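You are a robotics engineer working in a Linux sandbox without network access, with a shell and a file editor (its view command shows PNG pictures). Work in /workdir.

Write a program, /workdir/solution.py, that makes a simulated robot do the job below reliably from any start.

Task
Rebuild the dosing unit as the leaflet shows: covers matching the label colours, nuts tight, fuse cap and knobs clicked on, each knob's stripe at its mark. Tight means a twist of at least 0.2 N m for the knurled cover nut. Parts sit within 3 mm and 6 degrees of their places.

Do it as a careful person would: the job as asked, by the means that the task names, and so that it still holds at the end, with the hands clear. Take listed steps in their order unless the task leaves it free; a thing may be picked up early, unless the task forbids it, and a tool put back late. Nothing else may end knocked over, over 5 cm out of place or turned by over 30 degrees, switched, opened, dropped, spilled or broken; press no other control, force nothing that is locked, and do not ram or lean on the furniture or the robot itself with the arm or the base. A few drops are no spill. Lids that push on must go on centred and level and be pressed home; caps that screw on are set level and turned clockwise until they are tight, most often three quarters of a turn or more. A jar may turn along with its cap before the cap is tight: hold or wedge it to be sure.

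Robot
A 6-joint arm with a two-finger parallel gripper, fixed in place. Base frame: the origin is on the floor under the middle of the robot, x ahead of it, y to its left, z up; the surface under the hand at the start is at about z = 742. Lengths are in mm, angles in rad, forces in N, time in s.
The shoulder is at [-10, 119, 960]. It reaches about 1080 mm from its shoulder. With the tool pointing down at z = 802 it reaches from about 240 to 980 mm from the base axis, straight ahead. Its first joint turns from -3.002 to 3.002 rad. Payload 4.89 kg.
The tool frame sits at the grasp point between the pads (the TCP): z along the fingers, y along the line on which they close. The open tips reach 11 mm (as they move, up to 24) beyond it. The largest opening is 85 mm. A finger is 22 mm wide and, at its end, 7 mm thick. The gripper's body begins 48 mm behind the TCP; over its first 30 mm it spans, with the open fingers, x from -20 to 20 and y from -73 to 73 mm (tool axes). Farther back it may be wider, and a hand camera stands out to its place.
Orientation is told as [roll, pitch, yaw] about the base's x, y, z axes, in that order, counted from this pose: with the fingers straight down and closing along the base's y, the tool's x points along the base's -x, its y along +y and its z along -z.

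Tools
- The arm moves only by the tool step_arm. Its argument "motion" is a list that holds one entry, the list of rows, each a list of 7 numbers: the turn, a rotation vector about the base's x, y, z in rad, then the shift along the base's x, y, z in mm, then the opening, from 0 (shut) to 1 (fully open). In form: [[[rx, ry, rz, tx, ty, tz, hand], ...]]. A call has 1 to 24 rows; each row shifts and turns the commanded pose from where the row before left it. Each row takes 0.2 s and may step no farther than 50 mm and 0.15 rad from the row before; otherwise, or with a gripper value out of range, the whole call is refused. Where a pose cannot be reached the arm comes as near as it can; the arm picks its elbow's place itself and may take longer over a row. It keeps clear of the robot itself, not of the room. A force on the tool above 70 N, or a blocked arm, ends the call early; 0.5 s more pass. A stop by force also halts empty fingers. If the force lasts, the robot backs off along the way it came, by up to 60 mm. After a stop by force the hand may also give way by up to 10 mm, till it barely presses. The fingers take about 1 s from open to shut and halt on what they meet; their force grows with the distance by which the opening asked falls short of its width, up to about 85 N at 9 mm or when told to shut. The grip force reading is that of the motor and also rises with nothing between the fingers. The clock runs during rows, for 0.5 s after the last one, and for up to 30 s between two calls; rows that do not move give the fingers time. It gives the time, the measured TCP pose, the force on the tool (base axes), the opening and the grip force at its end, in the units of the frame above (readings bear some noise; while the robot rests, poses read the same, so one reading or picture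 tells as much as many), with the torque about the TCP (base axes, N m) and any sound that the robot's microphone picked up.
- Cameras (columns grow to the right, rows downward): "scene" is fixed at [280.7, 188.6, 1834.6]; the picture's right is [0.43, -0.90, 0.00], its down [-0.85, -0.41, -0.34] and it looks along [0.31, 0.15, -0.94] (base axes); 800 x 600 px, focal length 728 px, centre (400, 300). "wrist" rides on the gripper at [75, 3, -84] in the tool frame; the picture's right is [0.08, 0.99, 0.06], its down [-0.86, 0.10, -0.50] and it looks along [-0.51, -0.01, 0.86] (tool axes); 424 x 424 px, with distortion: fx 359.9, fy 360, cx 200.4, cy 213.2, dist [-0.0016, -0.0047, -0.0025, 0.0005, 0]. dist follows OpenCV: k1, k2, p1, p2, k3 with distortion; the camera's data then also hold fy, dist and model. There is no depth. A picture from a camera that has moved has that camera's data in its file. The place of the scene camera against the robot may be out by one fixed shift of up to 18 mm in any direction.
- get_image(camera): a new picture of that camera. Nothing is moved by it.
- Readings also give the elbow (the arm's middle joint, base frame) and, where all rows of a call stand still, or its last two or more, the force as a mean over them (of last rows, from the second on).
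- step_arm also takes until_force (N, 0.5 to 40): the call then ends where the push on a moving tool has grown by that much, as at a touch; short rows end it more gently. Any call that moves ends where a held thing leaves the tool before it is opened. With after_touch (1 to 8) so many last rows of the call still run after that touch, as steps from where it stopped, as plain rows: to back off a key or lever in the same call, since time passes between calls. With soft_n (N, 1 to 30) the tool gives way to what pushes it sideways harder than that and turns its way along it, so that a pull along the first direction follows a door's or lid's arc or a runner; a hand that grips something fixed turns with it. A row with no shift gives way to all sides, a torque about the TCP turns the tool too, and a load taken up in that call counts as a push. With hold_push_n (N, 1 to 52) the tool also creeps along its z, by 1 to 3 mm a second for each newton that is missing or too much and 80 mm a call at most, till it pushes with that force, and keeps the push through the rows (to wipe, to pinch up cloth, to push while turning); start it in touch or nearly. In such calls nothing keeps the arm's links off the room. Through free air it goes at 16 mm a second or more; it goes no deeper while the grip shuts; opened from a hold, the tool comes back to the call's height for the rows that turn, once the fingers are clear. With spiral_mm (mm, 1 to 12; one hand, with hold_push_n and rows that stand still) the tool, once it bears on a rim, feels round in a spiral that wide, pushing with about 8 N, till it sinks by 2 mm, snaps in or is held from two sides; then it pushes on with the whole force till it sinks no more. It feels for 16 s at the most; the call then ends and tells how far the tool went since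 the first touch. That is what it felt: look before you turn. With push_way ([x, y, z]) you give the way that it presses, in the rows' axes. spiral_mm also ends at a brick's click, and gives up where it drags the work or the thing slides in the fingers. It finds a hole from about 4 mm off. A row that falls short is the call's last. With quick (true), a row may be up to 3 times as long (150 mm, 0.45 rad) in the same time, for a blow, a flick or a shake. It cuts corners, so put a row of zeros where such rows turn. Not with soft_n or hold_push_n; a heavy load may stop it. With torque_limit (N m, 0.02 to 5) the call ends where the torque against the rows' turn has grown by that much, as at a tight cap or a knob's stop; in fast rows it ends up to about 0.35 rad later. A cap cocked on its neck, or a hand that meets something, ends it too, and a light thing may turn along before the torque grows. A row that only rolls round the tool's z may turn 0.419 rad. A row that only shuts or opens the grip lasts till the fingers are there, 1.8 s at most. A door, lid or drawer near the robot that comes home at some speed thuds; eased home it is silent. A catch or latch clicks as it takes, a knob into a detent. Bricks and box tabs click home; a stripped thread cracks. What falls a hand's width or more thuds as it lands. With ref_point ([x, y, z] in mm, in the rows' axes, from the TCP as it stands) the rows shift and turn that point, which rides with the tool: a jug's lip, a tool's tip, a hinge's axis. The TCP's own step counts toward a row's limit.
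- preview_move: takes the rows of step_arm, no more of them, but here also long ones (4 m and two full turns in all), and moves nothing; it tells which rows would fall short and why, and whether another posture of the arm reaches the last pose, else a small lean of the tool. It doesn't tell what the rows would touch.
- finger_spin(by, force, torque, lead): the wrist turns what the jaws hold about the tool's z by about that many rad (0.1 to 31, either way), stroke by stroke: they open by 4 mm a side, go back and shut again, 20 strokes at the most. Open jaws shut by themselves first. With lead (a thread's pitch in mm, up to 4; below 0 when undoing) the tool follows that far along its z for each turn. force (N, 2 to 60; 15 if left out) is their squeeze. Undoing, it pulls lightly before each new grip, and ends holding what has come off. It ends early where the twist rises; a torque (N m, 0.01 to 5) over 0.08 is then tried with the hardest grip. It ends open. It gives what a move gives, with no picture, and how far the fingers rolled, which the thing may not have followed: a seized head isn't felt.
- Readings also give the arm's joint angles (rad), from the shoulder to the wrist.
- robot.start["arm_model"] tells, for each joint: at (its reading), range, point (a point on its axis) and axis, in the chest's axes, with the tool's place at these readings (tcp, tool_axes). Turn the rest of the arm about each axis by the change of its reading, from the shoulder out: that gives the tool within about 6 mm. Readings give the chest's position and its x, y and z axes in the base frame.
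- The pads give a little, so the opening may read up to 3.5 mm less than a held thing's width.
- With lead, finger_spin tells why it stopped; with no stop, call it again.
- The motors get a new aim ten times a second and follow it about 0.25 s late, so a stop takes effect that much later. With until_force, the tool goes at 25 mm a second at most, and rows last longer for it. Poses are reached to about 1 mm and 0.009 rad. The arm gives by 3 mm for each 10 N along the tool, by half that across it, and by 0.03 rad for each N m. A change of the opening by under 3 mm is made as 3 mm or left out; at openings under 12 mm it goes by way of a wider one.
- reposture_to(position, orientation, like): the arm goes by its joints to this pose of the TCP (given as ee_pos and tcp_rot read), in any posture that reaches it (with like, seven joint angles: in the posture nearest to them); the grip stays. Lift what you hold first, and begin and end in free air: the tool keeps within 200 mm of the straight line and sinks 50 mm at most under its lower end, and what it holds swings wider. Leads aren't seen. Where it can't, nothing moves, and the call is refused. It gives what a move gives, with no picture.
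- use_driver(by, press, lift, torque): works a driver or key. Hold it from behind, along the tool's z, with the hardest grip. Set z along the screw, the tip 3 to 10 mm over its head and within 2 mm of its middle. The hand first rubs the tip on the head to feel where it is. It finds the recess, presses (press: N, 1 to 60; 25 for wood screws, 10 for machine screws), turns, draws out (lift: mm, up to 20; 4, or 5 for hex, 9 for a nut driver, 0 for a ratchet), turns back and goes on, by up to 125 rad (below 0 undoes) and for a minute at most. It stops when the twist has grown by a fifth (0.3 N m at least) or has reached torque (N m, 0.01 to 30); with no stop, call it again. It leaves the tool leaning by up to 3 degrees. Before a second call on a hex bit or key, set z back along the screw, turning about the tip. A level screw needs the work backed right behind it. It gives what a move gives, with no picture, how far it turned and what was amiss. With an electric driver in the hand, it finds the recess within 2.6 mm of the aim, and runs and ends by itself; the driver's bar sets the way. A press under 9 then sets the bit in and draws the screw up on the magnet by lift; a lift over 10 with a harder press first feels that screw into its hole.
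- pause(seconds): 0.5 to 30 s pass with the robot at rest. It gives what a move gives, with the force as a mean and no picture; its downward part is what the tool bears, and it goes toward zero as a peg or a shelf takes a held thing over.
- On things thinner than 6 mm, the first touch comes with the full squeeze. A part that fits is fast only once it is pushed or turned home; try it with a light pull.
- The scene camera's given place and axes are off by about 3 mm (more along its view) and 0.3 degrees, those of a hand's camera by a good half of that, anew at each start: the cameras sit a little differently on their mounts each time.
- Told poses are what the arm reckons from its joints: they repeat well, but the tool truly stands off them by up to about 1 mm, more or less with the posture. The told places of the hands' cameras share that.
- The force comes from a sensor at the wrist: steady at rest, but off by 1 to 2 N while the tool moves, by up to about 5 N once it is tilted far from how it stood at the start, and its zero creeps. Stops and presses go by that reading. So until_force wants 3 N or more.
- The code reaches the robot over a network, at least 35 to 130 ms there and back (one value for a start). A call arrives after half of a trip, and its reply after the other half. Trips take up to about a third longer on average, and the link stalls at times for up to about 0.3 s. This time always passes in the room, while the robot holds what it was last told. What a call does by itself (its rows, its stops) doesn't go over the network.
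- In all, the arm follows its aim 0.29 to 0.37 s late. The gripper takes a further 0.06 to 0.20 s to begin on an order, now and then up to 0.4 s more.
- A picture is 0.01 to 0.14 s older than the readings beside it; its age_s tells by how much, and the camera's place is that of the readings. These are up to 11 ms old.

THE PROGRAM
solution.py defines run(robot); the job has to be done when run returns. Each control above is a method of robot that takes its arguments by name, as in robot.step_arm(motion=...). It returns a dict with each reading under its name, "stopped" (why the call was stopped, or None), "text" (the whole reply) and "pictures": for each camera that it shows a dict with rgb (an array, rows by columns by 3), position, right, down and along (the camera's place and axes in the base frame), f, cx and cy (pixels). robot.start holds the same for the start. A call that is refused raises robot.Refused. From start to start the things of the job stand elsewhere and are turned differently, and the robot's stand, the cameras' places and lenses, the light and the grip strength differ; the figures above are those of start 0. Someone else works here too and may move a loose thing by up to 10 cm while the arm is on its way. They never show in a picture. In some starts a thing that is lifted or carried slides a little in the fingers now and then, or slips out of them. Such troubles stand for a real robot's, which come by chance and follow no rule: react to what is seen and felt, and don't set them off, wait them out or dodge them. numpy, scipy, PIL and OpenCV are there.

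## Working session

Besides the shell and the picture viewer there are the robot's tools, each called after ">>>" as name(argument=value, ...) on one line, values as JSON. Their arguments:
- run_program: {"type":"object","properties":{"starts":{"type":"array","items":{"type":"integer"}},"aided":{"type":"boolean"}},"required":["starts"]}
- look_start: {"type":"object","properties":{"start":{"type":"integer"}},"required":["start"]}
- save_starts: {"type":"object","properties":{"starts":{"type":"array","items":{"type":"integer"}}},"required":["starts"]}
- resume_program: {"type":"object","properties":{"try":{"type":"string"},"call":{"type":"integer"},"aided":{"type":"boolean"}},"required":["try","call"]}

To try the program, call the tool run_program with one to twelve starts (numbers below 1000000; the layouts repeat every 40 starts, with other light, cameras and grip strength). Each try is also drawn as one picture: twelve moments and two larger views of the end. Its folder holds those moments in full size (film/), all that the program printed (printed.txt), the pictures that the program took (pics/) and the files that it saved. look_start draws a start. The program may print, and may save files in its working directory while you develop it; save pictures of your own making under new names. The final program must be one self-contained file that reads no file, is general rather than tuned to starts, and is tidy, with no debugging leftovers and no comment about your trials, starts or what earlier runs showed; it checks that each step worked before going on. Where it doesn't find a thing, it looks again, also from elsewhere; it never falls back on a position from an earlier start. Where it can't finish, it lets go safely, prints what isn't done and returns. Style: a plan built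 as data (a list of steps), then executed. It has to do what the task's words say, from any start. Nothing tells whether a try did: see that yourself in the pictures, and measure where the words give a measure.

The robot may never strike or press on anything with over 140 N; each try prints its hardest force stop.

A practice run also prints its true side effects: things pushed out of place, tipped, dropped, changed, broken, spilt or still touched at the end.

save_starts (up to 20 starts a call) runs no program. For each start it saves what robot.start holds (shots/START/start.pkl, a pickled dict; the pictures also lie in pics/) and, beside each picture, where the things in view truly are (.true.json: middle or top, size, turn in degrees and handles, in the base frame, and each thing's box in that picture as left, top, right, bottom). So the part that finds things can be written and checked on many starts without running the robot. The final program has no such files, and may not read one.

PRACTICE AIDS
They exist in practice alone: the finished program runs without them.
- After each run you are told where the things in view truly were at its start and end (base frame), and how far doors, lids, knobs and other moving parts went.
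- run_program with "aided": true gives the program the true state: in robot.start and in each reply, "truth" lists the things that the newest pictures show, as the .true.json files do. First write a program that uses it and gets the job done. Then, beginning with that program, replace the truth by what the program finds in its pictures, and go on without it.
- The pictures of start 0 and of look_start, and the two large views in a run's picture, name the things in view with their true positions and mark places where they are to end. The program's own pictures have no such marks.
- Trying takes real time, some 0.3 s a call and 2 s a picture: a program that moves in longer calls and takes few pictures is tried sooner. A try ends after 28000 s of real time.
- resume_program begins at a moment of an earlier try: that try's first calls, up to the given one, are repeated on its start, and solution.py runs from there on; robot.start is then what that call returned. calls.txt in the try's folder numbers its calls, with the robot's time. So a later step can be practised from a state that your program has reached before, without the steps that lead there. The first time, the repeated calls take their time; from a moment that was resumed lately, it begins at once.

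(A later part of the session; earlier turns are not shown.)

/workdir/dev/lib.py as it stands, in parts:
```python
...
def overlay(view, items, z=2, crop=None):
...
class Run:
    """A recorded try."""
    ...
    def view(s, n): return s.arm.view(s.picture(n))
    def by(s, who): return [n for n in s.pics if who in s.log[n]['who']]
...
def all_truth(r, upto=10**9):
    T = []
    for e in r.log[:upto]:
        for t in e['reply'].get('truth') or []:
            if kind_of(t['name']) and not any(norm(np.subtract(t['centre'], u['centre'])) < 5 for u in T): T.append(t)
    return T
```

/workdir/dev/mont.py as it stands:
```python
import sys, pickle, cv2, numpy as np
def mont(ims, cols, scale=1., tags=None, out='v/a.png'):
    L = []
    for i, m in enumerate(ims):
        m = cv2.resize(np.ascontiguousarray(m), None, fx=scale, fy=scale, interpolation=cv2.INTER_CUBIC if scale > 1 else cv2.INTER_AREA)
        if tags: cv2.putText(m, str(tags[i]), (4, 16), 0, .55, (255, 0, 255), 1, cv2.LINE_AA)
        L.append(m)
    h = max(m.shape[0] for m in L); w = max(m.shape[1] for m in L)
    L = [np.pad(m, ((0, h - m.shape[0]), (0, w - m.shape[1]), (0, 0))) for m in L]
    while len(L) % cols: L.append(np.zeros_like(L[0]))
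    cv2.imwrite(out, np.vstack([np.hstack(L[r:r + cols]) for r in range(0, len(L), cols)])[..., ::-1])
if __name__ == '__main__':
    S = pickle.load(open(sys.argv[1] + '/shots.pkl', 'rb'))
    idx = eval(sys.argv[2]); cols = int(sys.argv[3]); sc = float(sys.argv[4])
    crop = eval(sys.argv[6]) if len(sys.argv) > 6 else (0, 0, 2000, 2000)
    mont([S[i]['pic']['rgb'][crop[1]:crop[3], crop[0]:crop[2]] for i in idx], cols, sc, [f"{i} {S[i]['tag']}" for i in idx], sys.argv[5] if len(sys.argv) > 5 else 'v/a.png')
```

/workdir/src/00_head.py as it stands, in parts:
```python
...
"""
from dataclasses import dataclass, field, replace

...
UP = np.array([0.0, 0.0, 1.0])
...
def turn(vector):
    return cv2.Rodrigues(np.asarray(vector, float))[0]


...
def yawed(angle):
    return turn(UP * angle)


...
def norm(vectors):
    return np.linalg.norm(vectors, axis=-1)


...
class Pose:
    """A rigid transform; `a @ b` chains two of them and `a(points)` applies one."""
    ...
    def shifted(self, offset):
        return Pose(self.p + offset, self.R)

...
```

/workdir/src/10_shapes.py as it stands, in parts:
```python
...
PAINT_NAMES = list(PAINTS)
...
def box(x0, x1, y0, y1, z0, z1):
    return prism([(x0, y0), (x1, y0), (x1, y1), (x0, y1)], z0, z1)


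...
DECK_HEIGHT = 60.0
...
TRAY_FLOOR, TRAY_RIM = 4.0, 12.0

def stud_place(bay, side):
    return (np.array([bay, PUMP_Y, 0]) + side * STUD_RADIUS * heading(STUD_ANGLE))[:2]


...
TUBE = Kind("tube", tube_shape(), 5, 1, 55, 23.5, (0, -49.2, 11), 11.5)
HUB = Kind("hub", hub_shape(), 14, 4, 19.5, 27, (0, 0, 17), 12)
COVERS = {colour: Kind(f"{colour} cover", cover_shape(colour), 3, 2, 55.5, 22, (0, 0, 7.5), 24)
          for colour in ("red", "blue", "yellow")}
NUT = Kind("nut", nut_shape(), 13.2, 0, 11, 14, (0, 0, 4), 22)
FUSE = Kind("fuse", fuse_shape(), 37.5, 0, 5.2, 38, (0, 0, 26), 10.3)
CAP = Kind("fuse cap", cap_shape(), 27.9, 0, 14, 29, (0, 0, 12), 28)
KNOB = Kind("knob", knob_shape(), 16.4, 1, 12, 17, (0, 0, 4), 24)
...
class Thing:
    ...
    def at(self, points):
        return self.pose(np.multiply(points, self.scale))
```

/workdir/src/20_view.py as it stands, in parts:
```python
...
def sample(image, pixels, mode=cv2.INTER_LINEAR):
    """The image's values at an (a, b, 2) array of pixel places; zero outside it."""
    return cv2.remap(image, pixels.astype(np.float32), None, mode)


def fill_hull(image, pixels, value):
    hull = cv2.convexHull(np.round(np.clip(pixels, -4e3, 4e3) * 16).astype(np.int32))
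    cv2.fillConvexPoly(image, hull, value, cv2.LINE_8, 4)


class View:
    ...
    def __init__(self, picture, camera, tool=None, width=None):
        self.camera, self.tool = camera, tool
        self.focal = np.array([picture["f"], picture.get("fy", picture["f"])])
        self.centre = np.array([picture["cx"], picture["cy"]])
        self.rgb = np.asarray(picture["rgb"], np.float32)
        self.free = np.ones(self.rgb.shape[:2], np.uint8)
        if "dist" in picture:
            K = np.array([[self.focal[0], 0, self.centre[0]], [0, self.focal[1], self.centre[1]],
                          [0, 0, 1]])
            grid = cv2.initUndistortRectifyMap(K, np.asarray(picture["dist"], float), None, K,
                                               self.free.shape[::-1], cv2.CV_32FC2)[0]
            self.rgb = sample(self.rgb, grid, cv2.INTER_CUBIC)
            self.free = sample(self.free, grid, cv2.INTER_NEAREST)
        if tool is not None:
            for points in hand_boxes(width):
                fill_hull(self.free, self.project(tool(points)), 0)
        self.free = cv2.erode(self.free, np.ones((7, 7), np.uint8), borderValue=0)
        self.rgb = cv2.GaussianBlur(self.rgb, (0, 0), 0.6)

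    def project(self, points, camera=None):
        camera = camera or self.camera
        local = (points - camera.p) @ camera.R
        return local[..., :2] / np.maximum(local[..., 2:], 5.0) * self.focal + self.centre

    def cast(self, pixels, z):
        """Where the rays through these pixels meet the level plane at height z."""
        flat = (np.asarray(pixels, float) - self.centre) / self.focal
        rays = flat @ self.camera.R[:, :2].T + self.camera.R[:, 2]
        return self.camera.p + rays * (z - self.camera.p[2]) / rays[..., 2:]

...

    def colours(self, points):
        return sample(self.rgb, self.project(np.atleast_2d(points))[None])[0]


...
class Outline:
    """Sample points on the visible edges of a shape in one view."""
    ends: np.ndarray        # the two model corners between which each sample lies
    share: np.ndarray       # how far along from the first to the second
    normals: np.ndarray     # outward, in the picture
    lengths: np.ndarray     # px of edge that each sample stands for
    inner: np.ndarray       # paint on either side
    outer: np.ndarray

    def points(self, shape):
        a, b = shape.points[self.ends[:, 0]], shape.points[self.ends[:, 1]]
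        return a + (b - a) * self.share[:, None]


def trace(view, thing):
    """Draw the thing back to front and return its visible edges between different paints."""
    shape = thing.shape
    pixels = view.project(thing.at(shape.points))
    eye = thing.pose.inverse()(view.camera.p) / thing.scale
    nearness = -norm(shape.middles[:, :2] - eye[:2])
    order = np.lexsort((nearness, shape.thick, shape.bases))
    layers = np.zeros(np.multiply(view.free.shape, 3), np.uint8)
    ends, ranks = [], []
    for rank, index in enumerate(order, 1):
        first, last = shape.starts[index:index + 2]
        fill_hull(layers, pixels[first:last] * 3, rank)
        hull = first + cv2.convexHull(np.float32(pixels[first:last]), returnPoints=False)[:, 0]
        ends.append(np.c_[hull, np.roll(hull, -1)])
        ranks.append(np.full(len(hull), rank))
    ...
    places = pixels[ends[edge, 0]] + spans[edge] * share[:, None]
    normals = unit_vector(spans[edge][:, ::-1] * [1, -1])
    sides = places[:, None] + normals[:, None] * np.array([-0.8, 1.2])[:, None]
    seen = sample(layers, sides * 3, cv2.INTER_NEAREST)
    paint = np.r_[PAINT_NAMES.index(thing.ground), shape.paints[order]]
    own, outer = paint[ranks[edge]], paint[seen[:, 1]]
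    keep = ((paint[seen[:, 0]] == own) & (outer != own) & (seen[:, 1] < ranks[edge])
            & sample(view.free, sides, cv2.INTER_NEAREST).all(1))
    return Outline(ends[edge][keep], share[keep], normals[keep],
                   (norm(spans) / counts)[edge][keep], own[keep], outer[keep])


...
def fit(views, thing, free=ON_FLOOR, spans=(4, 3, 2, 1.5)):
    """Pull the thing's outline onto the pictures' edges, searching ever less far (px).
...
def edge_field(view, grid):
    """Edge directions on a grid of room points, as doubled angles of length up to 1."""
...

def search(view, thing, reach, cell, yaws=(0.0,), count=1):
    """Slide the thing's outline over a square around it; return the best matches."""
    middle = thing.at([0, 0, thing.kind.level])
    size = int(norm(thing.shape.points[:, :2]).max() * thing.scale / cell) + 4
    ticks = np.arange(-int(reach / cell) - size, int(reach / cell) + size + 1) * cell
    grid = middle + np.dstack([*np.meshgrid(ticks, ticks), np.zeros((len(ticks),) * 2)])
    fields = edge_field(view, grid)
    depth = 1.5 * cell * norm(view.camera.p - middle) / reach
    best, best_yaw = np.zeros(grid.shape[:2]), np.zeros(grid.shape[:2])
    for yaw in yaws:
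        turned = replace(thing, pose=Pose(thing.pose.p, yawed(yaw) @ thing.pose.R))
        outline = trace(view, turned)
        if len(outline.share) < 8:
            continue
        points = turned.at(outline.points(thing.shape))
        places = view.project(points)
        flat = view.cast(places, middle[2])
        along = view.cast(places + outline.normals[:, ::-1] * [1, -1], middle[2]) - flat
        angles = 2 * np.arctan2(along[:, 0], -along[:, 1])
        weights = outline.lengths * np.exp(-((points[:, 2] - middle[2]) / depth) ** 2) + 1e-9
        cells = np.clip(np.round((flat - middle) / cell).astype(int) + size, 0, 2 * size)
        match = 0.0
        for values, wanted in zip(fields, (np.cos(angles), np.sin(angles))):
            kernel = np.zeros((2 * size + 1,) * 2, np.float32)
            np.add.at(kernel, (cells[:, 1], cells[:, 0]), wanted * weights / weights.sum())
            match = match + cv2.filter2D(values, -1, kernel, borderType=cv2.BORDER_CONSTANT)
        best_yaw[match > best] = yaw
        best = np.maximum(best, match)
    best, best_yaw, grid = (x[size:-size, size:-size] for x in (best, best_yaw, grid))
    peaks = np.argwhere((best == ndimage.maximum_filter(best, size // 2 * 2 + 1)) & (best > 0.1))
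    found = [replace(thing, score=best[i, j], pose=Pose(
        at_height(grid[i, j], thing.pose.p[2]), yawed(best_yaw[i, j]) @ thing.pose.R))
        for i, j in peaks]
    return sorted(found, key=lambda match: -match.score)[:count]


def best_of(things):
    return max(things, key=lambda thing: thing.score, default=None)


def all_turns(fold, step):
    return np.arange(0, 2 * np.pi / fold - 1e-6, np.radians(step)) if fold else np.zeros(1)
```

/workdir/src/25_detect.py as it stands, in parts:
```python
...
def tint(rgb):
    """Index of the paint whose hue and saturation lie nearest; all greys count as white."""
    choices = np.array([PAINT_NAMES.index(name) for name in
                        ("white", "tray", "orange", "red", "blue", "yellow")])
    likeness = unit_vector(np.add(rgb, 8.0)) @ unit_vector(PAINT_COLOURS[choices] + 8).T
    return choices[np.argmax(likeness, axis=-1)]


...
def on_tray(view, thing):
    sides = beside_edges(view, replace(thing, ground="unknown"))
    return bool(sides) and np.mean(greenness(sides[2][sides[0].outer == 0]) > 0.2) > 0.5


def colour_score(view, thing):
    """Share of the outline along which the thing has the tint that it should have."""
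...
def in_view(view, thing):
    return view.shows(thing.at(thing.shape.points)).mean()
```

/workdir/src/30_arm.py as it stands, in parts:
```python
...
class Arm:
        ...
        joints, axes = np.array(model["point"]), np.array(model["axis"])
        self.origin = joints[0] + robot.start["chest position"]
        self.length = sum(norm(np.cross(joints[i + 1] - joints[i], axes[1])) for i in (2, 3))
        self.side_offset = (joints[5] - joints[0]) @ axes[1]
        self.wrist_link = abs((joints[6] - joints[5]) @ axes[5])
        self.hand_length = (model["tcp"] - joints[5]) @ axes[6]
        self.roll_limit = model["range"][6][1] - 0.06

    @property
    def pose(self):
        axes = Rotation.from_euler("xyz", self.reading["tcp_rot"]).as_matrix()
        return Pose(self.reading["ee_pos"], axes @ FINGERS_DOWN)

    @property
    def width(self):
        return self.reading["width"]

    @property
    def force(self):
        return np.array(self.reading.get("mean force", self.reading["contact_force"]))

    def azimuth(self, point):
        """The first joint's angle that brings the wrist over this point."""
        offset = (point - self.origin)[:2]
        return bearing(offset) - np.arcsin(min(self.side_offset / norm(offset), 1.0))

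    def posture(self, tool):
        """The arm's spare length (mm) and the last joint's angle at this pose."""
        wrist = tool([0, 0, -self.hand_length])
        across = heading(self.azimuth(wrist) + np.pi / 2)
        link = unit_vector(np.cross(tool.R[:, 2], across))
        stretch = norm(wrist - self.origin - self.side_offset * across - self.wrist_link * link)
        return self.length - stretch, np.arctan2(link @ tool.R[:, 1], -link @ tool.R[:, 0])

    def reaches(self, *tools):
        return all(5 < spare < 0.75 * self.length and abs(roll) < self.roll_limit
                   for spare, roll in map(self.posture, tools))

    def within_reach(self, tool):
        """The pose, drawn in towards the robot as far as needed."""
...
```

View /workdir/v/a.png

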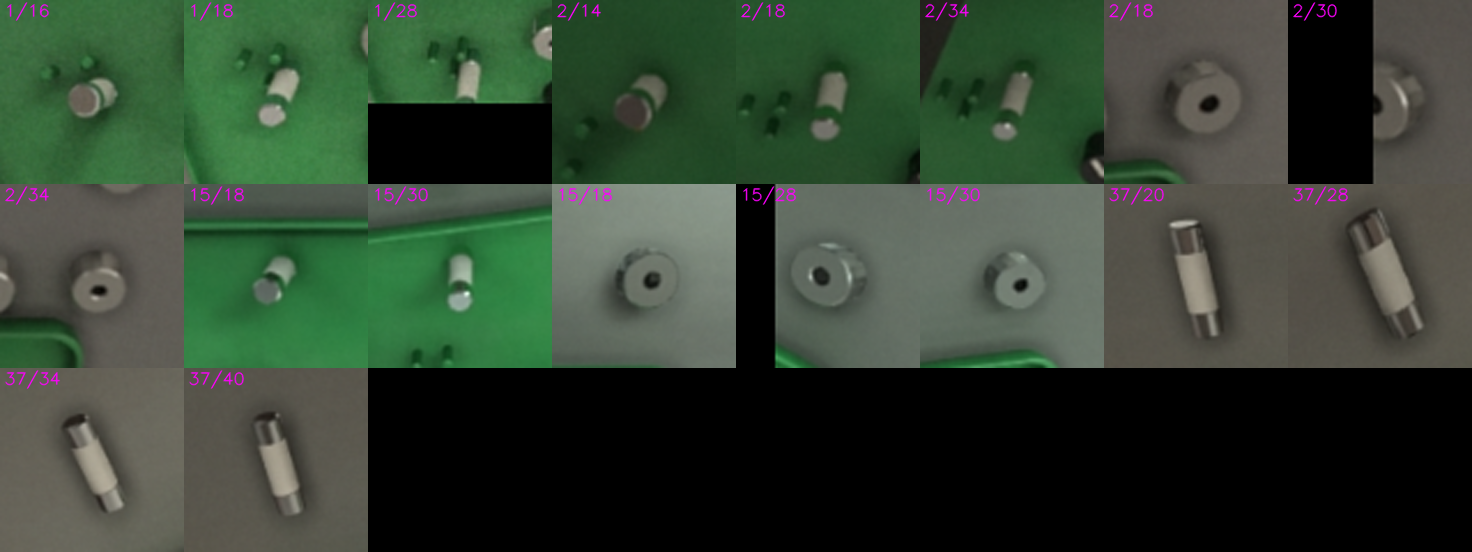

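```bash
cd /workdir && cat dev/fit_parts.py && cat dev/e2.py && grep -n "finger_spin\|nut" runs/006_start0/printed.txt | head -5
```

```text
from lib import *
fix = Pose(*pickle.load(open('dev/fix0.pkl', 'rb')))
S5 = pickle.load(open('runs/005_start0/shots.pkl', 'rb')); S6 = pickle.load(open('runs/006_start0/shots.pkl', 'rb'))
def tube(R, r, zc, bw, b0, b1, bh, dx, dr):
    path = [(R, b1, 0)] + [(R * np.cos(a), R * np.sin(a), a) for a in np.linspace(0, np.pi, 7)] + [(-R, b1, np.pi)]
    t = np.arange(12) * np.pi / 6
    rings = [np.array([x, y, zc]) + r * (np.outer(np.cos(t), heading(a)) + np.outer(np.sin(t), UP)) for x, y, a in path]
    return Shape([(np.vstack(rings[i:i + 2]), 'cream') for i in range(8)] + [(box(-bw, bw, b0, b1, 0, bh), 'white'), (box(-bw, bw, b0, b1, 11, bh), 'white')] + [(disc(dr, bh, s * dx, (b0 + b1) / 2, 12), 'dark') for s in (-1, 1)])
def hub(R, z0, z1, sr, sh, rr, rc, rz):
    return Shape([(cylinder(rr, rz, z0, *(heading(k * np.pi / 2)[:2] * rc), 16), 'white') for k in range(4)] + [(cylinder(R, z0, z1), 'orange'), (cylinder(sr, z1, sh), 'orange'), (disc(sr - .5, sh), 'face')])
def cover(R, h, ec, er, nw, hr, kr, kh):
    return Shape([(cylinder(R, 0, h), 'red'), (box(-ec, ec, -nw, nw, 0, h), 'red'), (cylinder(kr, h, kh), 'red'), (disc(kr - .5, kh), 'face')] + [x for s in (-1, 1) for x in ((cylinder(er, 0, h, s * ec), 'red'), (disc(hr, h, s * ec, 0, 16), 'face'))])
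def nut(R, h, tr, hr): return Shape([(cylinder(R, 0, h), 'chrome'), (disc(tr, h), 'steel'), (disc(hr, h + .1), 'hole')])
def knob(R, h, w, y0, y1): return Shape([(cylinder(R, 0, h), 'dark'), (box(-w, w, y0, y1, h + .3, h + .3), 'white')])
def cap(R, h, tr): return Shape([(cylinder(R, 0, h - .7), 'grey'), (disc(tr, h), 'face')])
def fuse(R, h, e): return Shape([(cylinder(R, 0, e), 'chrome'), (cylinder(R - .2, e, h - e), 'white'), (cylinder(R, h - e, h), 'chrome'), (disc(R - .5, h), 'steel')])
def P(x, y, z, a): return Pose([x, y, z], yawed(np.radians(a)))
jobs = [(tube, dict(R=25.5, r=4.75, zc=5, bw=33, b0=-55, b1=-43, bh=24, dx=25.5, dr=3), [S5[i] for i in (13, 14, 15)], P(781, 129, 746, 43) @ Pose([0, 11.5, 0])),
 (hub, dict(R=19.5, z0=13, z1=15.5, sr=6, sh=27, rr=5, rc=14.5, rz=.5), S6[0:3], P(569, 561, 746, -30)),
 (cover, dict(R=35.5, h=5, ec=46, er=8.5, nw=6.5, hr=3.5, kr=12, kh=22), S6[7:10], P(692, 624, 746, 119)),
 (nut, dict(R=10.5, h=14, tr=10.3, hr=3.3), S6[13:16], P(482, 576, 746, 0)),
 (knob, dict(R=12, h=17, w=1.5, y0=1, y1=11), S6[20:23], P(738, 12, 746, -103)),
 (cap, dict(R=14, h=29, tr=13), S6[27:30], P(810, -57, 746, 0)),
 (fuse, dict(R=5.15, h=38, e=9.5), S6[34:37], P(548, -94, 742, 0))]
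out = []
for make, dims, shots, pose in jobs:
    V = [shot_view(s, fix) for s in shots]; print(make.__name__, pose.p, end=' ')
    g = 'unknown' if make is fuse else 'tray'
    sh, _, ps = fit_dims(V, make, dims, [(pose, range(3))], .971, [[3, 3, .3, 0, 0, .05]], ground=g, spans=(4, 3, 3, 2, 2, 1.5, 1.5))
    big = make in (tube, cover)
    out += [overlay(V[i], [(sh, ps[0], .971, g)], 1.2 if big else 2.6, 130 if big else 60) for i in (1, 2)]
mont(out, 5)
def run(robot):
    a = Arm(robot)
    things = robot.start['truth']
    pic = robot.start['pictures']['wrist']; sc = robot.start['pictures']['scene']
    def cast(u, v, z):
        d = sc['along'] + sc['right'] * (u - sc['cx']) / sc['f'] + sc['down'] * (v - sc['cy']) / sc['f']
        return sc['position'] + d * (z - sc['position'][2]) / d[2]
    off = np.array([834, 32, 759]) - cast(636.5, 283, 759)
    cap = cast(687, 316, 756) + off; stand = cast(652, 421, 750) + off
    print(off, cap, stand)
    cam_t = a.R.T @ (pic['position'] - a.p); along_t = a.R.T @ pic['along']
    def look(tag, target, dist, R):
        p = np.asarray(target) - dist * (R @ along_t) - R @ cam_t
        a.go(p, R, still=2); r = a.shot(tag); return r
    tilt = np.arccos(along_t[2])
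    def down(y, frac=1): return rz(y) @ rv([0, tilt * frac, 0]) @ R0
    parts = [('hub', [569, 561, 759], 786, 30, -30), ('cover', [692, 624, 757], 778, 45, 59), ('nut', [482, 576, 753], 773, 40, 0), ('knob', [738, 12, 754], 774, 36, -13), ('cap', cap, 780, 40, 0), ('fuse', [548, -94, 760], 790, 30, 0), ('stand', stand, 0, 0, 0)]
    for name, c, z, w, gy in parts:
        c = np.array(c, float)
        y = np.arctan2(c[1], c[0])
        a.go([*a.p[:2], 930], down(0.3, 0), hand=85); a.go([*(c[:2] * .95), 930], down(y, 0))
        if name != 'cover': look(name + ' top', c, 155, down(y))
        look(name + ' obl', c, 155, down(y, 0))
        look(name + ' side', c, 165, down(y - (0.8 if c[1] > 300 else 0), -.8))
        if not z: continue
        Rg = down(np.radians(gy), 0)
        a.go([*c[:2], z + 50], Rg, hand=w, still=3)
        a.go([*c[:2], z], Rg, step=15); a.show(name + ' down')
        a.grip(0); a.show(name + ' grip'); a.shot(name + ' gripped')
        a.go([*c[:2], z + 60], step=20); a.shot(name + ' held')
        a.go([500, 250, 1000], down(0.2, 0)); a.show('carry')
        a.go([560, 250, 1450], down(0.2, -np.pi / 2 / tilt))
        tg = sc['position'] + 170 * sc['along']
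        a.go(tg + [60, 20, -80], rz(0.2) @ rv([0, -2.6, 0]) @ R0)
        a.go(tg, rz(0.2) @ rv([0, -3.1, 0]) @ R0, still=2); a.show('shown'); a.shot(name + ' under', 'scene')
        a.go(tg, rz(0.2) @ rv([0, -1.95, 0]) @ R0, still=2); a.show('shown'); a.shot(name + ' side', 'scene')
        a.go([560, 250, 1450], down(0.2, -np.pi / 2 / tilt))
        a.go([500, 250, 1000], down(0.2, 0))
        a.go([*c[:2], z + 100], Rg); a.go([*c[:2], z + 10], Rg, still=2)
        a.go([*c[:2], z - 5], Rg, step=2, until_force=5); a.show('touch')
        a.go(a.p, still=2); a.show('rest')
        a.grip(w); a.go([*c[:2], z + 60], Rg, step=20); a.show('up')
    a.go([500, 250, 1050], down(0.4, 0), hand=85)
    for k, px in enumerate(((385, 55), (445, 65), (510, 75), (575, 90), (375, 105), (435, 115), (500, 125), (560, 135), (400, 155), (515, 180))):
        zz = 930 if k < 4 else 860 if k < 8 else 790
        look(f'leaflet{k}', cast(*px, zz), 210, down(0.3, -0.9))
    a.save()
18:nut down t 107.0 cmd [482. 576. 773.] ee [482.4, 575.8, 772.1] [-0.002, 0.0, 0.0] F [-0.9, -0.4, 0.2] M [0.08, -0.15, 0.02] w 40.4 0.1 None {}
19:nut grip t 108.8 cmd [482. 576. 773.] ee [482.3, 575.8, 772.2] [-0.002, 0.0, 0.0] F [-1.0, -0.4, 0.2] M [0.06, -0.17, 0.02] w 21.2 84.8 None {'mean force': [-0.85, -0.36, 0.21]}
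```

```bash
cd /workdir && python3 - <<'E'
s=open('src/20_view.py').read()
a=s.index('def search('); b=s.index('def best_of')
s=s[:a]+'''def search(view, thing, reach, cell, yaws=(0.0,), count=1):
    """Slide the thing's outline over a square around it; return the best matches."""
    middle = thing.middle
    size = int(norm((thing.corners - middle)[:, :2]).max() / cell) + 4
    ticks = np.arange(-int(reach / cell) - size, int(reach / cell) + size + 1) * cell
    grid = middle + np.dstack([*np.meshgrid(ticks, ticks), np.zeros((len(ticks),) * 2)])
    fields = edge_field(view, grid)
    depth = 1.5 * cell * norm(view.camera.p - middle) / reach
    best, best_yaw = np.zeros(grid.shape[:2]), np.zeros(grid.shape[:2])
    for yaw in yaws:
        turned = thing.moved(yaw=yaw)
        outline = trace(view, turned)
        if len(outline.share) < 8:
            continue
        points = turned.at(outline.points(thing.shape))
        places = view.project(points)
        flat = view.cast(places, middle[2])
        along = view.cast(places + outline.normals[:, ::-1] * [1, -1], middle[2]) - flat
        angles = 2 * np.arctan2(along[:, 0], -along[:, 1])
        weights = outline.lengths * np.exp(-((points[:, 2] - middle[2]) / depth) ** 2) + 1e-9
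        cells = np.clip(np.round((flat - middle) / cell).astype(int) + size, 0, 2 * size)
        match = 0.0
        for values, wanted in zip(fields, (np.cos(angles), np.sin(angles))):
            kernel = np.zeros((2 * size + 1,) * 2, np.float32)
            np.add.at(kernel, (cells[:, 1], cells[:, 0]), wanted * weights / weights.sum())
            match = match + cv2.filter2D(values, -1, kernel, borderType=cv2.BORDER_CONSTANT)
        best_yaw[match > best] = yaw
        best = np.maximum(best, match)
    best, best_yaw, grid = (x[size:-size, size:-size] for x in (best, best_yaw, grid))
    peaks = np.argwhere((best == ndimage.maximum_filter(best, size // 2 * 2 + 1)) & (best > 0.25))
    peaks = sorted(map(tuple, peaks), key=lambda peak: -best[peak])[:count]
    return [replace(thing.moved(grid[peak] - middle, best_yaw[peak]), score=best[peak])
            for peak in peaks]


'''+s[b:]
s=s.replace('''    return Outline(ends[edge][keep], share[keep], normals[keep],
                   (norm(spans) / counts)[edge][keep], own[keep], outer[keep])''','''    mirrored = (own == PAINT_NAMES.index("chrome")) & (seen[:, 1] == 0)
    lengths = (norm(spans) / counts)[edge] * np.where(mirrored, 0.3, 1.0)
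    return Outline(*(x[keep] for x in (ends[edge], share, normals, lengths, own, outer)))''')
s=s.replace("# px of edge that each sample stands for","# px of edge that each sample counts for")
open('src/20_view.py','w').write(s)
s=open('src/10_shapes.py').read()
s+='''
    @property
    def corners(self):
        return self.at(self.shape.points)

    @property
    def upright(self):
        return self.pose.tilt < 0.3

    @property
    def middle(self):
        return self.at([0, 0, self.kind.level if self.upright else self.kind.height / 2])

    def moved(self, shift=(0, 0, 0), yaw=0.0):
        """The thing turned about its middle and then shifted."""
        change = Pose(self.middle + shift, yawed(yaw)) @ Pose(-self.middle)
        return replace(self, pose=change @ self.pose)

    def overlaps(self, other):
        """Whether, seen from above, one of the two lies largely within the other."""
        a, b = (cv2.convexHull(np.float32(thing.corners[:, :2])) for thing in (self, other))
        shared = cv2.intersectConvexConvex(a, b)[0]
        return shared > 0.35 * min(cv2.contourArea(a), cv2.contourArea(b))
'''
open('src/10_shapes.py','w').write(s)
s=open('src/25_detect.py').read()
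s=s.replace("np.add(rgb, 8.0)","np.add(rgb, 20.0)").replace("PAINT_COLOURS[choices] + 8","PAINT_COLOURS[choices] + 20")
s+='''

def rated(view, thing):
    return replace(thing, score=thing.score * min(colour_score(view, thing) / 0.75, 1.0))


def resting(kind, point, scale, lying=False):
    if lying:
        return Thing(kind, Pose(point + UP * kind.radius * scale, turn([np.pi / 2, 0, 0])), scale)
    return Thing(kind, Pose(point), scale)


def spot_parts(view, table, scale):
    """All the matches in the picture for parts that rest on the table or in a tray."""
    centre = view.cast(view.centre + [0, 20], table + TRAY_FLOOR / 2)
    reach = 0.65 * norm(view.camera.p - centre)
    patterns = [resting(kind, centre, scale) for kind in (TUBE, HUB, COVERS["red"], NUT, FUSE, CAP, KNOB)]
    patterns.append(resting(FUSE, centre, scale, lying=True))
    for pattern in patterns:
        cell, step = (2.0, 8) if pattern.kind.radius > 30 else (1.0, 15)
        yaws = all_turns(pattern.kind.fold if pattern.upright else 2, step)
        for match in search(view, pattern, reach, cell, yaws, 12):
            tray = on_tray(view, match)
            level = match.middle[2] + TRAY_FLOOR * (0.5 if tray else -0.5)
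            match = match.moved(view.cast(view.project(match.middle), level) - match.middle)
            match.ground = "tray" if tray else "unknown"
            if match.kind in COVERS.values():
                match = max((replace(match, kind=kind, shape=None) for kind in COVERS.values()),
                            key=lambda cover: colour_score(view, cover))
            if match.score > 0.4 and colour_score(view, match) > 0.3 and in_view(view, match) > 0.7:
                yield rated(view, fit([view], match)[0])
'''
open('src/25_detect.py','w').write(s)
E
cat > dev/t.py <<'E'
from lib import *
import time
ims=[];tags=[]
for st in (1,2,15,37):
    r=Run(f'runs/007_start{st}'); T=all_truth(r); t0=time.time(); A=[]
    for n in r.by('sweep'):
        v=r.view(n)
        A+=[(f,n) for f in spot_parts(v,r.table,r.scale) if f.score>.5]
    K=[]
    for f,n in sorted(A,key=lambda a:-a[0].score*a[0].kind.radius**.5):
        if not any(f.overlaps(k) for k,_ in K): K.append((f,n))
    print(st,time.time()-t0)
    print([(f.kind.name[:6],round(f.score,2),sum(g.kind is f.kind and norm(g.pose.p-f.pose.p)<4 for g,_ in A)) for f,n in K])
    for f,n in K:
        if f.kind.radius<15 and (f.score<.8 or f.ground!='tray' or f.kind is FUSE): ims.append(overlay(r.view(n),[f],2,35)); tags.append(f'{f.kind.name} {f.score:.2f}')
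mont(ims,11,1,tags)
E
python3 dev/t.py | sed 's/np.float64//g; s/np.int64//g'
```

```text
1 28.97008442878723
[('tube', (0.93), (2)), ('tube', (0.91), (2)), ('red co', (0.86), (2)), ('tube', (0.86), (2)), ('yellow', (0.75), (2)), ('blue c', (0.71), (1)), ('hub', (0.85), (3)), ('knob', (0.98), (2)), ('knob', (0.97), (2)), ('knob', (0.96), (2)), ('nut', (0.96), (3)), ('nut', (0.95), (3)), ('nut', (0.95), (2)), ('nut', (0.94), (3)), ('nut', (0.94), (2)), ('nut', (0.91), (2)), ('hub', (0.65), (2)), ('fuse c', (0.74), (1)), ('hub', (0.59), (2)), ('fuse c', (0.61), (1)), ('fuse c', (0.57), (1)), ('fuse', (0.9), (2)), ('nut', (0.61), (1)), ('knob', (0.56), (1)), ('fuse c', (0.5), (1)), ('knob', (0.54), (1)), ('knob', (0.53), (1)), ('nut', (0.56), (1)), ('knob', (0.52), (1)), ('knob', (0.52), (1)), ('knob', (0.52), (1)), ('knob', (0.51), (1)), ('knob', (0.51), (1)), ('fuse', (0.76), (1)), ('fuse', (0.67), (1)), ('fuse', (0.64), (1)), ('fuse', (0.64), (1)), ('fuse', (0.63), (1)), ('fuse', (0.62), (1)), ('fuse', (0.62), (1)), ('fuse', (0.61), (1)), ('fuse', (0.6), (1)), ('fuse', (0.6), (1)), ('fuse', (0.59), (1)), ('fuse', (0.58), (1)), ('fuse', (0.57), (1)), ('fuse', (0.57), (1)), ('fuse', (0.57), (1)), ('fuse', (0.57), (1)), ('fuse', (0.56), (1)), ('fuse', (0.56), (1)), ('fuse', (0.55), (1)), ('fuse', (0.55), (1)), ('fuse', (0.53), (1)), ('fuse', (0.53), (1)), ('fuse', (0.53), (1)), ('fuse', (0.52), (1)), ('fuse', (0.52), (1)), ('fuse', (0.52), (1)), ('fuse', (0.52), (1)), ('fuse', (0.51), (1)), ('fuse', (0.51), (1)), ('fuse', (0.5), (1))]
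2 46.399665117263794
[('tube', (0.94), (4)), ('tube', (0.92), (2)), ('tube', (0.87), (2)), ('yellow', (0.79), (2)), ('blue c', (0.79), (1)), ('red co', (0.71), (2)), ('hub', (0.83), (3)), ('hub', (0.8), (3)), ('knob', (0.95), (2)), ('knob', (0.93), (3)), ('nut', (0.92), (3)), ('nut', (0.92), (3)), ('nut', (0.92), (2)), ('hub', (0.69), (1)), ('knob', (0.87), (2)), ('fuse c', (0.78), (2)), ('nut', (0.88), (3)), ('nut', (0.85), (3)), ('nut', (0.85), (2)), ('nut', (0.64), (1)), ('fuse c', (0.57), (1)), ('knob', (0.59), (1)), ('fuse', (0.88), (3)), ('knob', (0.58), (1)), ('knob', (0.55), (1)), ('nut', (0.57), (1)), ('knob', (0.54), (1)), ('knob', (0.51), (1)), ('knob', (0.51), (1)), ('knob', (0.5), (1)), ('fuse', (0.75), (1)), ('fuse', (0.74), (1)), ('fuse', (0.71), (1)), ('fuse', (0.7), (1)), ('fuse', (0.69), (1)), ('fuse', (0.63), (1)), ('fuse', (0.63), (1)), ('fuse', (0.62), (1)), ('fuse', (0.61), (1)), ('fuse', (0.61), (1)), ('fuse', (0.61), (1)), ('fuse', (0.6), (1)), ('fuse', (0.58), (1)), ('fuse', (0.58), (1)), ('fuse', (0.57), (1)), ('fuse', (0.56), (1)), ('fuse', (0.55), (1)), ('fuse', (0.55), (1)), ('fuse', (0.54), (1)), ('fuse', (0.54), (1)), ('fuse', (0.54), (1)), ('fuse', (0.54), (1)), ('fuse', (0.53), (2)), ('fuse', (0.53), (1)), ('fuse', (0.53), (1)), ('fuse', (0.53), (1)), ('fuse', (0.52), (1)), ('fuse', (0.52), (1)), ('fuse', (0.52), (1)), ('fuse', (0.52), (1)), ('fuse', (0.52), (1)), ('fuse', (0.52), (1)), ('fuse', (0.52), (1)), ('fuse', (0.52), (1)), ('fuse', (0.52), (1)), ('fuse', (0.51), (1)), ('fuse', (0.51), (1)), ('fuse', (0.51), (1)), ('fuse', (0.51), (1)), ('fuse', (0.51), (1)), ('fuse', (0.51), (1)), ('fuse', (0.51), (1)), ('fuse', (0.5), (1)), ('fuse', (0.5), (1))]
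15 37.039621353149414
[('tube', (0.93), (3)), ('tube', (0.92), (3)), ('tube', (0.91), (3)), ('red co', (0.9), (3)), ('yellow', (0.75), (3)), ('blue c', (0.74), (2)), ('hub', (0.91), (3)), ('hub', (0.9), (3)), ('knob', (0.96), (3)), ('knob', (0.96), (3)), ('knob', (0.96), (3)), ('hub', (0.73), (1)), ('fuse c', (0.85), (2)), ('nut', (0.93), (3)), ('nut', (0.93), (3)), ('nut', (0.91), (4)), ('nut', (0.87), (3)), ('nut', (0.87), (3)), ('nut', (0.77), (3)), ('fuse c', (0.63), (1)), ('fuse c', (0.6), (1)), ('knob', (0.64), (1)), ('fuse c', (0.59), (1)), ('nut', (0.64), (1)), ('knob', (0.61), (1)), ('nut', (0.63), (1)), ('fuse c', (0.55), (1)), ('fuse', (0.89), (2)), ('fuse c', (0.53), (1)), ('knob', (0.56), (1)), ('nut', (0.59), (1)), ('nut', (0.59), (1)), ('fuse c', (0.51), (1)), ('fuse c', (0.5), (1)), ('nut', (0.55), (1)), ('nut', (0.55), (1)), ('nut', (0.54), (1)), ('fuse', (0.76), (1)), ('fuse', (0.74), (1)), ('fuse', (0.74), (2)), ('nut', (0.51), (1)), ('nut', (0.5), (1)), ('fuse', (0.7), (1)), ('fuse', (0.68), (2)), ('fuse', (0.67), (1)), ('fuse', (0.66), (1)), ('fuse', (0.65), (1)), ('fuse', (0.64), (1)), ('fuse', (0.63), (1)), ('fuse', (0.61), (1)), ('fuse', (0.6), (1)), ('fuse', (0.6), (1)), ('fuse', (0.59), (1)), ('fuse', (0.57), (1)), ('fuse', (0.57), (1)), ('fuse', (0.56), (1)), ('fuse', (0.56), (1)), ('fuse', (0.56), (1)), ('fuse', (0.55), (1)), ('fuse', (0.54), (1)), ('fuse', (0.54), (1)), ('fuse', (0.54), (1)), ('fuse', (0.54), (1)), ('fuse', (0.53), (1)), ('fuse', (0.53), (1)), ('fuse', (0.53), (1)), ('fuse', (0.52), (1)), ('fuse', (0.52), (1)), ('fuse', (0.52), (1)), ('fuse', (0.52), (1)), ('fuse', (0.52), (1)), ('fuse', (0.52), (1)), ('fuse', (0.51), (1)), ('fuse', (0.51), (1)), ('fuse', (0.51), (1))]
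37 41.56656622886658
[('tube', (0.94), (4)), ('tube', (0.93), (2)), ('tube', (0.89), (2)), ('yellow', (0.88), (3)), ('blue c', (0.72), (2)), ('red co', (0.7), (2)), ('hub', (0.9), (2)), ('hub', (0.9), (3)), ('knob', (0.98), (3)), ('knob', (0.96), (3)), ('knob', (0.95), (3)), ('nut', (0.95), (1)), ('nut', (0.95), (3)), ('nut', (0.95), (3)), ('nut', (0.94), (3)), ('nut', (0.92), (3)), ('hub', (0.69), (2)), ('fuse c', (0.8), (2)), ('nut', (0.8), (2)), ('knob', (0.69), (1)), ('knob', (0.65), (1)), ('nut', (0.65), (1)), ('fuse c', (0.57), (1)), ('fuse c', (0.57), (1)), ('knob', (0.61), (1)), ('fuse c', (0.55), (1)), ('fuse c', (0.55), (1)), ('fuse c', (0.54), (1)), ('fuse c', (0.54), (1)), ('fuse c', (0.54), (1)), ('knob', (0.57), (1)), ('fuse c', (0.53), (1)), ('knob', (0.57), (1)), ('nut', (0.59), (2)), ('nut', (0.58), (1)), ('fuse c', (0.51), (1)), ('knob', (0.55), (1)), ('nut', (0.55), (1)), ('nut', (0.55), (1)), ('fuse', (0.8), (1)), ('knob', (0.53), (1)), ('fuse', (0.74), (4)), ('fuse', (0.72), (1)), ('fuse', (0.71), (1)), ('fuse', (0.68), (1)), ('fuse', (0.68), (1)), ('fuse', (0.67), (1)), ('fuse', (0.66), (1)), ('fuse', (0.65), (1)), ('fuse', (0.65), (1)), ('fuse', (0.62), (1)), ('fuse', (0.62), (1)), ('fuse', (0.62), (1)), ('fuse', (0.6), (1)), ('fuse', (0.6), (1)), ('fuse', (0.6), (1)), ('fuse', (0.6), (1)), ('fuse', (0.59), (1)), ('fuse', (0.59), (1)), ('fuse', (0.58), (1)), ('fuse', (0.58), (1)), ('fuse', (0.58), (1)), ('fuse', (0.57), (1)), ('fuse', (0.56), (1)), ('fuse', (0.56), (1)), ('fuse', (0.56), (1)), ('fuse', (0.56), (1)), ('fuse', (0.55), (1)), ('fuse', (0.55), (1)), ('fuse', (0.55), (1)), ('fuse', (0.55), (1)), ('fuse', (0.55), (1)), ('fuse', (0.54), (1)), ('fuse', (0.54), (1)), ('fuse', (0.54), (1)), ('fuse', (0.53), (1)), ('fuse', (0.53), (1)), ('fuse',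 (0.53), (1)), ('fuse', (0.53), (1)), ('fuse', (0.53), (1)), ('fuse', (0.52), (1)), ('fuse', (0.52), (1)), ('fuse', (0.52), (1)), ('fuse', (0.51), (1)), ('fuse', (0.5), (1)), ('fuse', (0.5), (1)), ('fuse', (0.5), (1)), ('fuse', (0.5), (1))]
```

View /workdir/v/a.png

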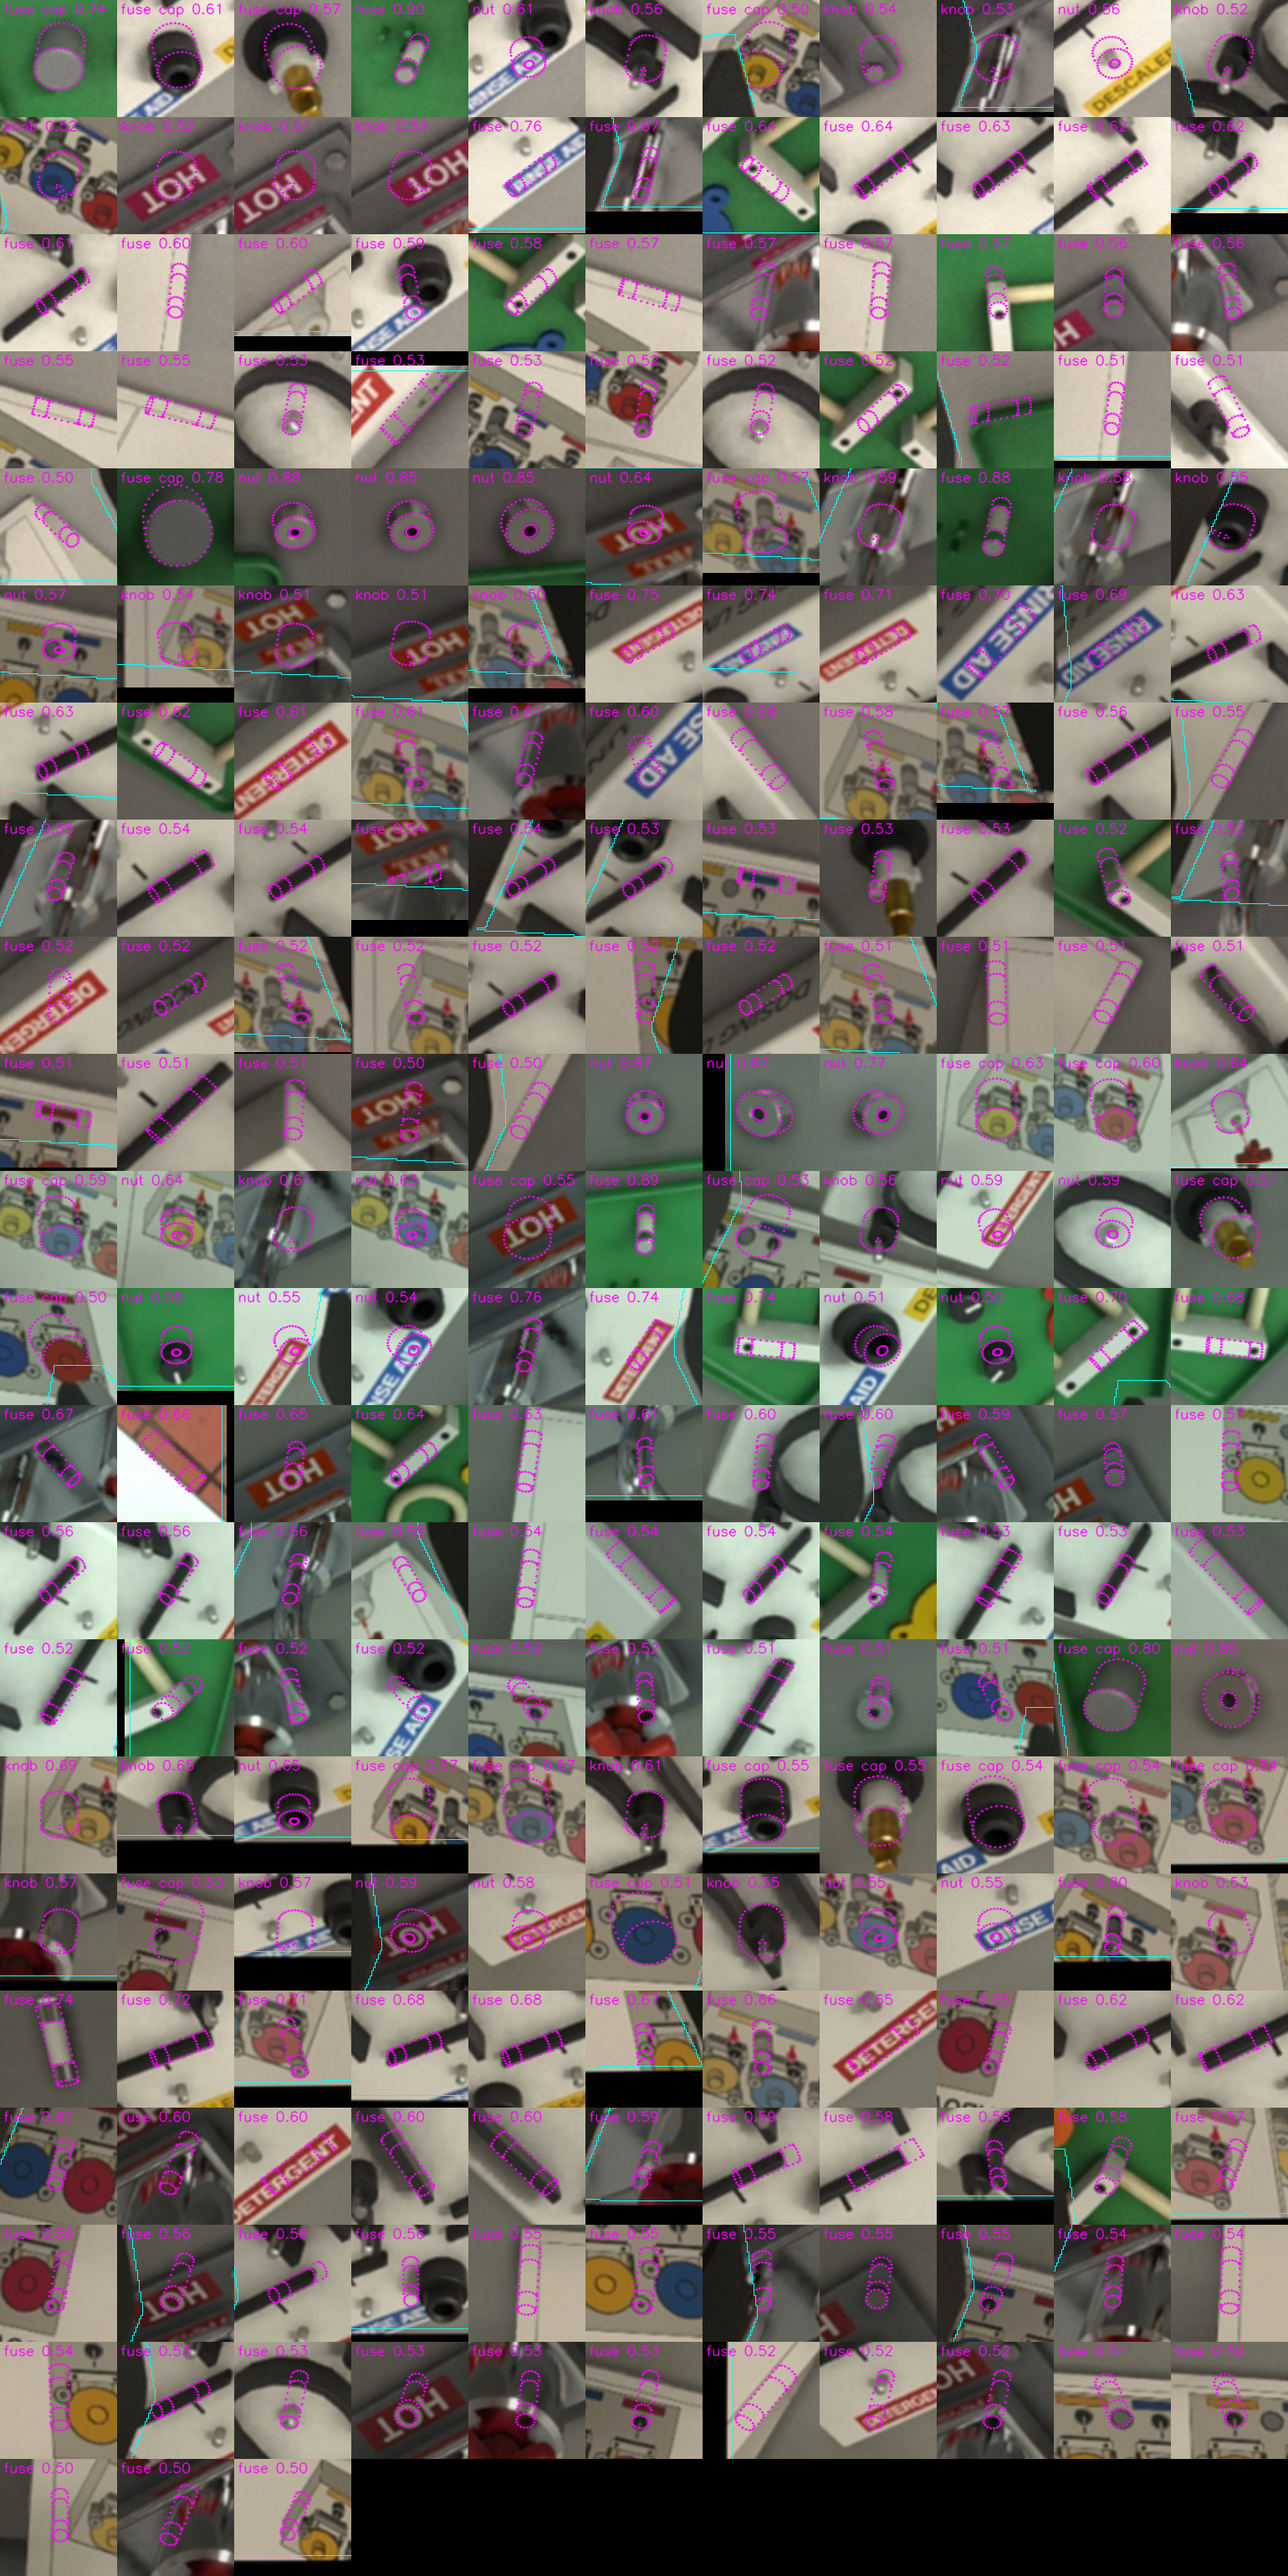

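```bash
cd /workdir && python3 - <<'E'
s=open('src/20_view.py').read()
s=s.replace("order = np.lexsort((nearness, shape.thick, shape.bases))","order = np.lexsort((nearness, shape.thick, -abs(shape.bases - eye[2])))")
s=s.replace('''    def colours(self, points):''','''    def without(self, points):
        """A copy in which what these points enclose is masked out."""
        view = copy(self)
        view.free = self.free.copy()
        points = points[(points - self.camera.p) @ self.camera.R[:, 2] > 20]
        if len(points):
            fill_hull(view.free, self.project(points), 0)
        return view

    def colours(self, points):''')
open('src/20_view.py','w').write(s)
s=open('src/00_head.py').read()
s=s.replace("from dataclasses","from copy import copy\nfrom dataclasses")
open('src/00_head.py','w').write(s)
s=open('src/25_detect.py').read()
s=s.replace('''def rated(view, thing):
    return replace(thing, score=thing.score * min(colour_score(view, thing) / 0.75, 1.0))''','''def plainness(view, thing):
    """Share of the thing's silhouette that has a plain floor around it."""
    outline = trace(view, replace(thing, ground="unknown"))
    rim = outline.outer == 0
    if rim.sum() < 8:
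        return 0.0
    places = view.project(thing.at(outline.points(thing.shape)))[rim]
    band = places[:, None] + outline.normals[rim, None] * np.arange(4, 10)[:, None]
    return outline.lengths[rim] @ (sample(view.slope, band).max(1) < 9) / outline.lengths[rim].sum()


def rated(view, thing):
    doubt = min(colour_score(view, thing) / 0.75, 1.0) * min(0.5 + 0.7 * plainness(view, thing), 1.0)
    return replace(thing, score=thing.score * doubt)''')
open('src/25_detect.py','w').write(s)
s=open('src/20_view.py').read()
s=s.replace('''        self.rgb = cv2.GaussianBlur(self.rgb, (0, 0), 0.6)
''','''        self.rgb = cv2.GaussianBlur(self.rgb, (0, 0), 0.6)
        self.slope = norm(np.dstack(np.gradient(cv2.GaussianBlur(self.rgb, (0, 0), 0.8), axis=(0, 1))))
''')
open('src/20_view.py','w').write(s)
s=open('src/10_shapes.py').read()
s=s.replace('''

def stud_place''','''
UNIT_BULK = np.vstack([box(x, x + 50, -92, 92, -DECK_HEIGHT, 0) for x in range(-150, 150, 50)]
                      + [box(-145, 145, -72, 70, 0, 40)])


def stud_place''',1).replace("12.0\n\nUNIT_BULK","12.0\nUNIT_BULK")
open('src/10_shapes.py','w').write(s)
E
cat > dev/t.py <<'E'
from lib import *
import time
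ims=[];tags=[]
for st in (1,2,15,37):
    r=Run(f'runs/007_start{st}'); T=all_truth(r); t0=time.time(); A=[]
    for n in r.by('sweep'):
        v=r.view(n).without(r.unit.at(UNIT_BULK))
        A+=[(f,n) for f in spot_parts(v,r.table,r.scale) if f.score>.4]
    K=[]
    for f,n in sorted(A,key=lambda a:-a[0].score*a[0].kind.radius**.5):
        if not any(f.overlaps(k) for k,_ in K): K.append((f,n))
    print(st,round(time.time()-t0), ' | '.join(k+' '+' '.join(f'{100*f.score:.0f}' for f,_ in K if f.kind.name==k)[:30] for k in sorted({f.kind.name for f,_ in K})))
E
python3 dev/t.py
```

```text
1 22 blue cover 71 | fuse 90 67 62 61 61 60 57 54 52 50  | fuse cap 74 42 | hub 85 63 56 | knob 98 97 96 54 46 | nut 96 95 95 94 91 80 43 | red cover 86 | tube 91 90 82 | yellow cover 69
2 32 blue cover 79 | fuse 88 66 64 60 59 59 53 52 52 51  | fuse cap 78 44 | hub 83 69 64 | knob 95 93 87 45 45 42 | nut 92 92 92 88 85 85 47 43 42 | red cover 68 | tube 94 92 78 | yellow cover 79
15 28 blue cover 74 | fuse 89 77 71 70 68 66 63 58 53 51  | fuse cap 85 47 43 41 | hub 91 90 73 | knob 96 96 96 46 46 43 41 | nut 93 93 91 87 87 77 56 49 45 43 | red cover 86 | tube 93 92 84 | yellow cover 69
37 32 blue cover 72 | fuse 88 72 65 64 61 59 58 56 55 54  | fuse cap 80 49 46 | hub 90 90 69 | knob 98 96 95 53 52 48 47 42 | nut 95 95 95 94 92 80 46 | red cover 70 | tube 94 93 89 | yellow cover 88
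```

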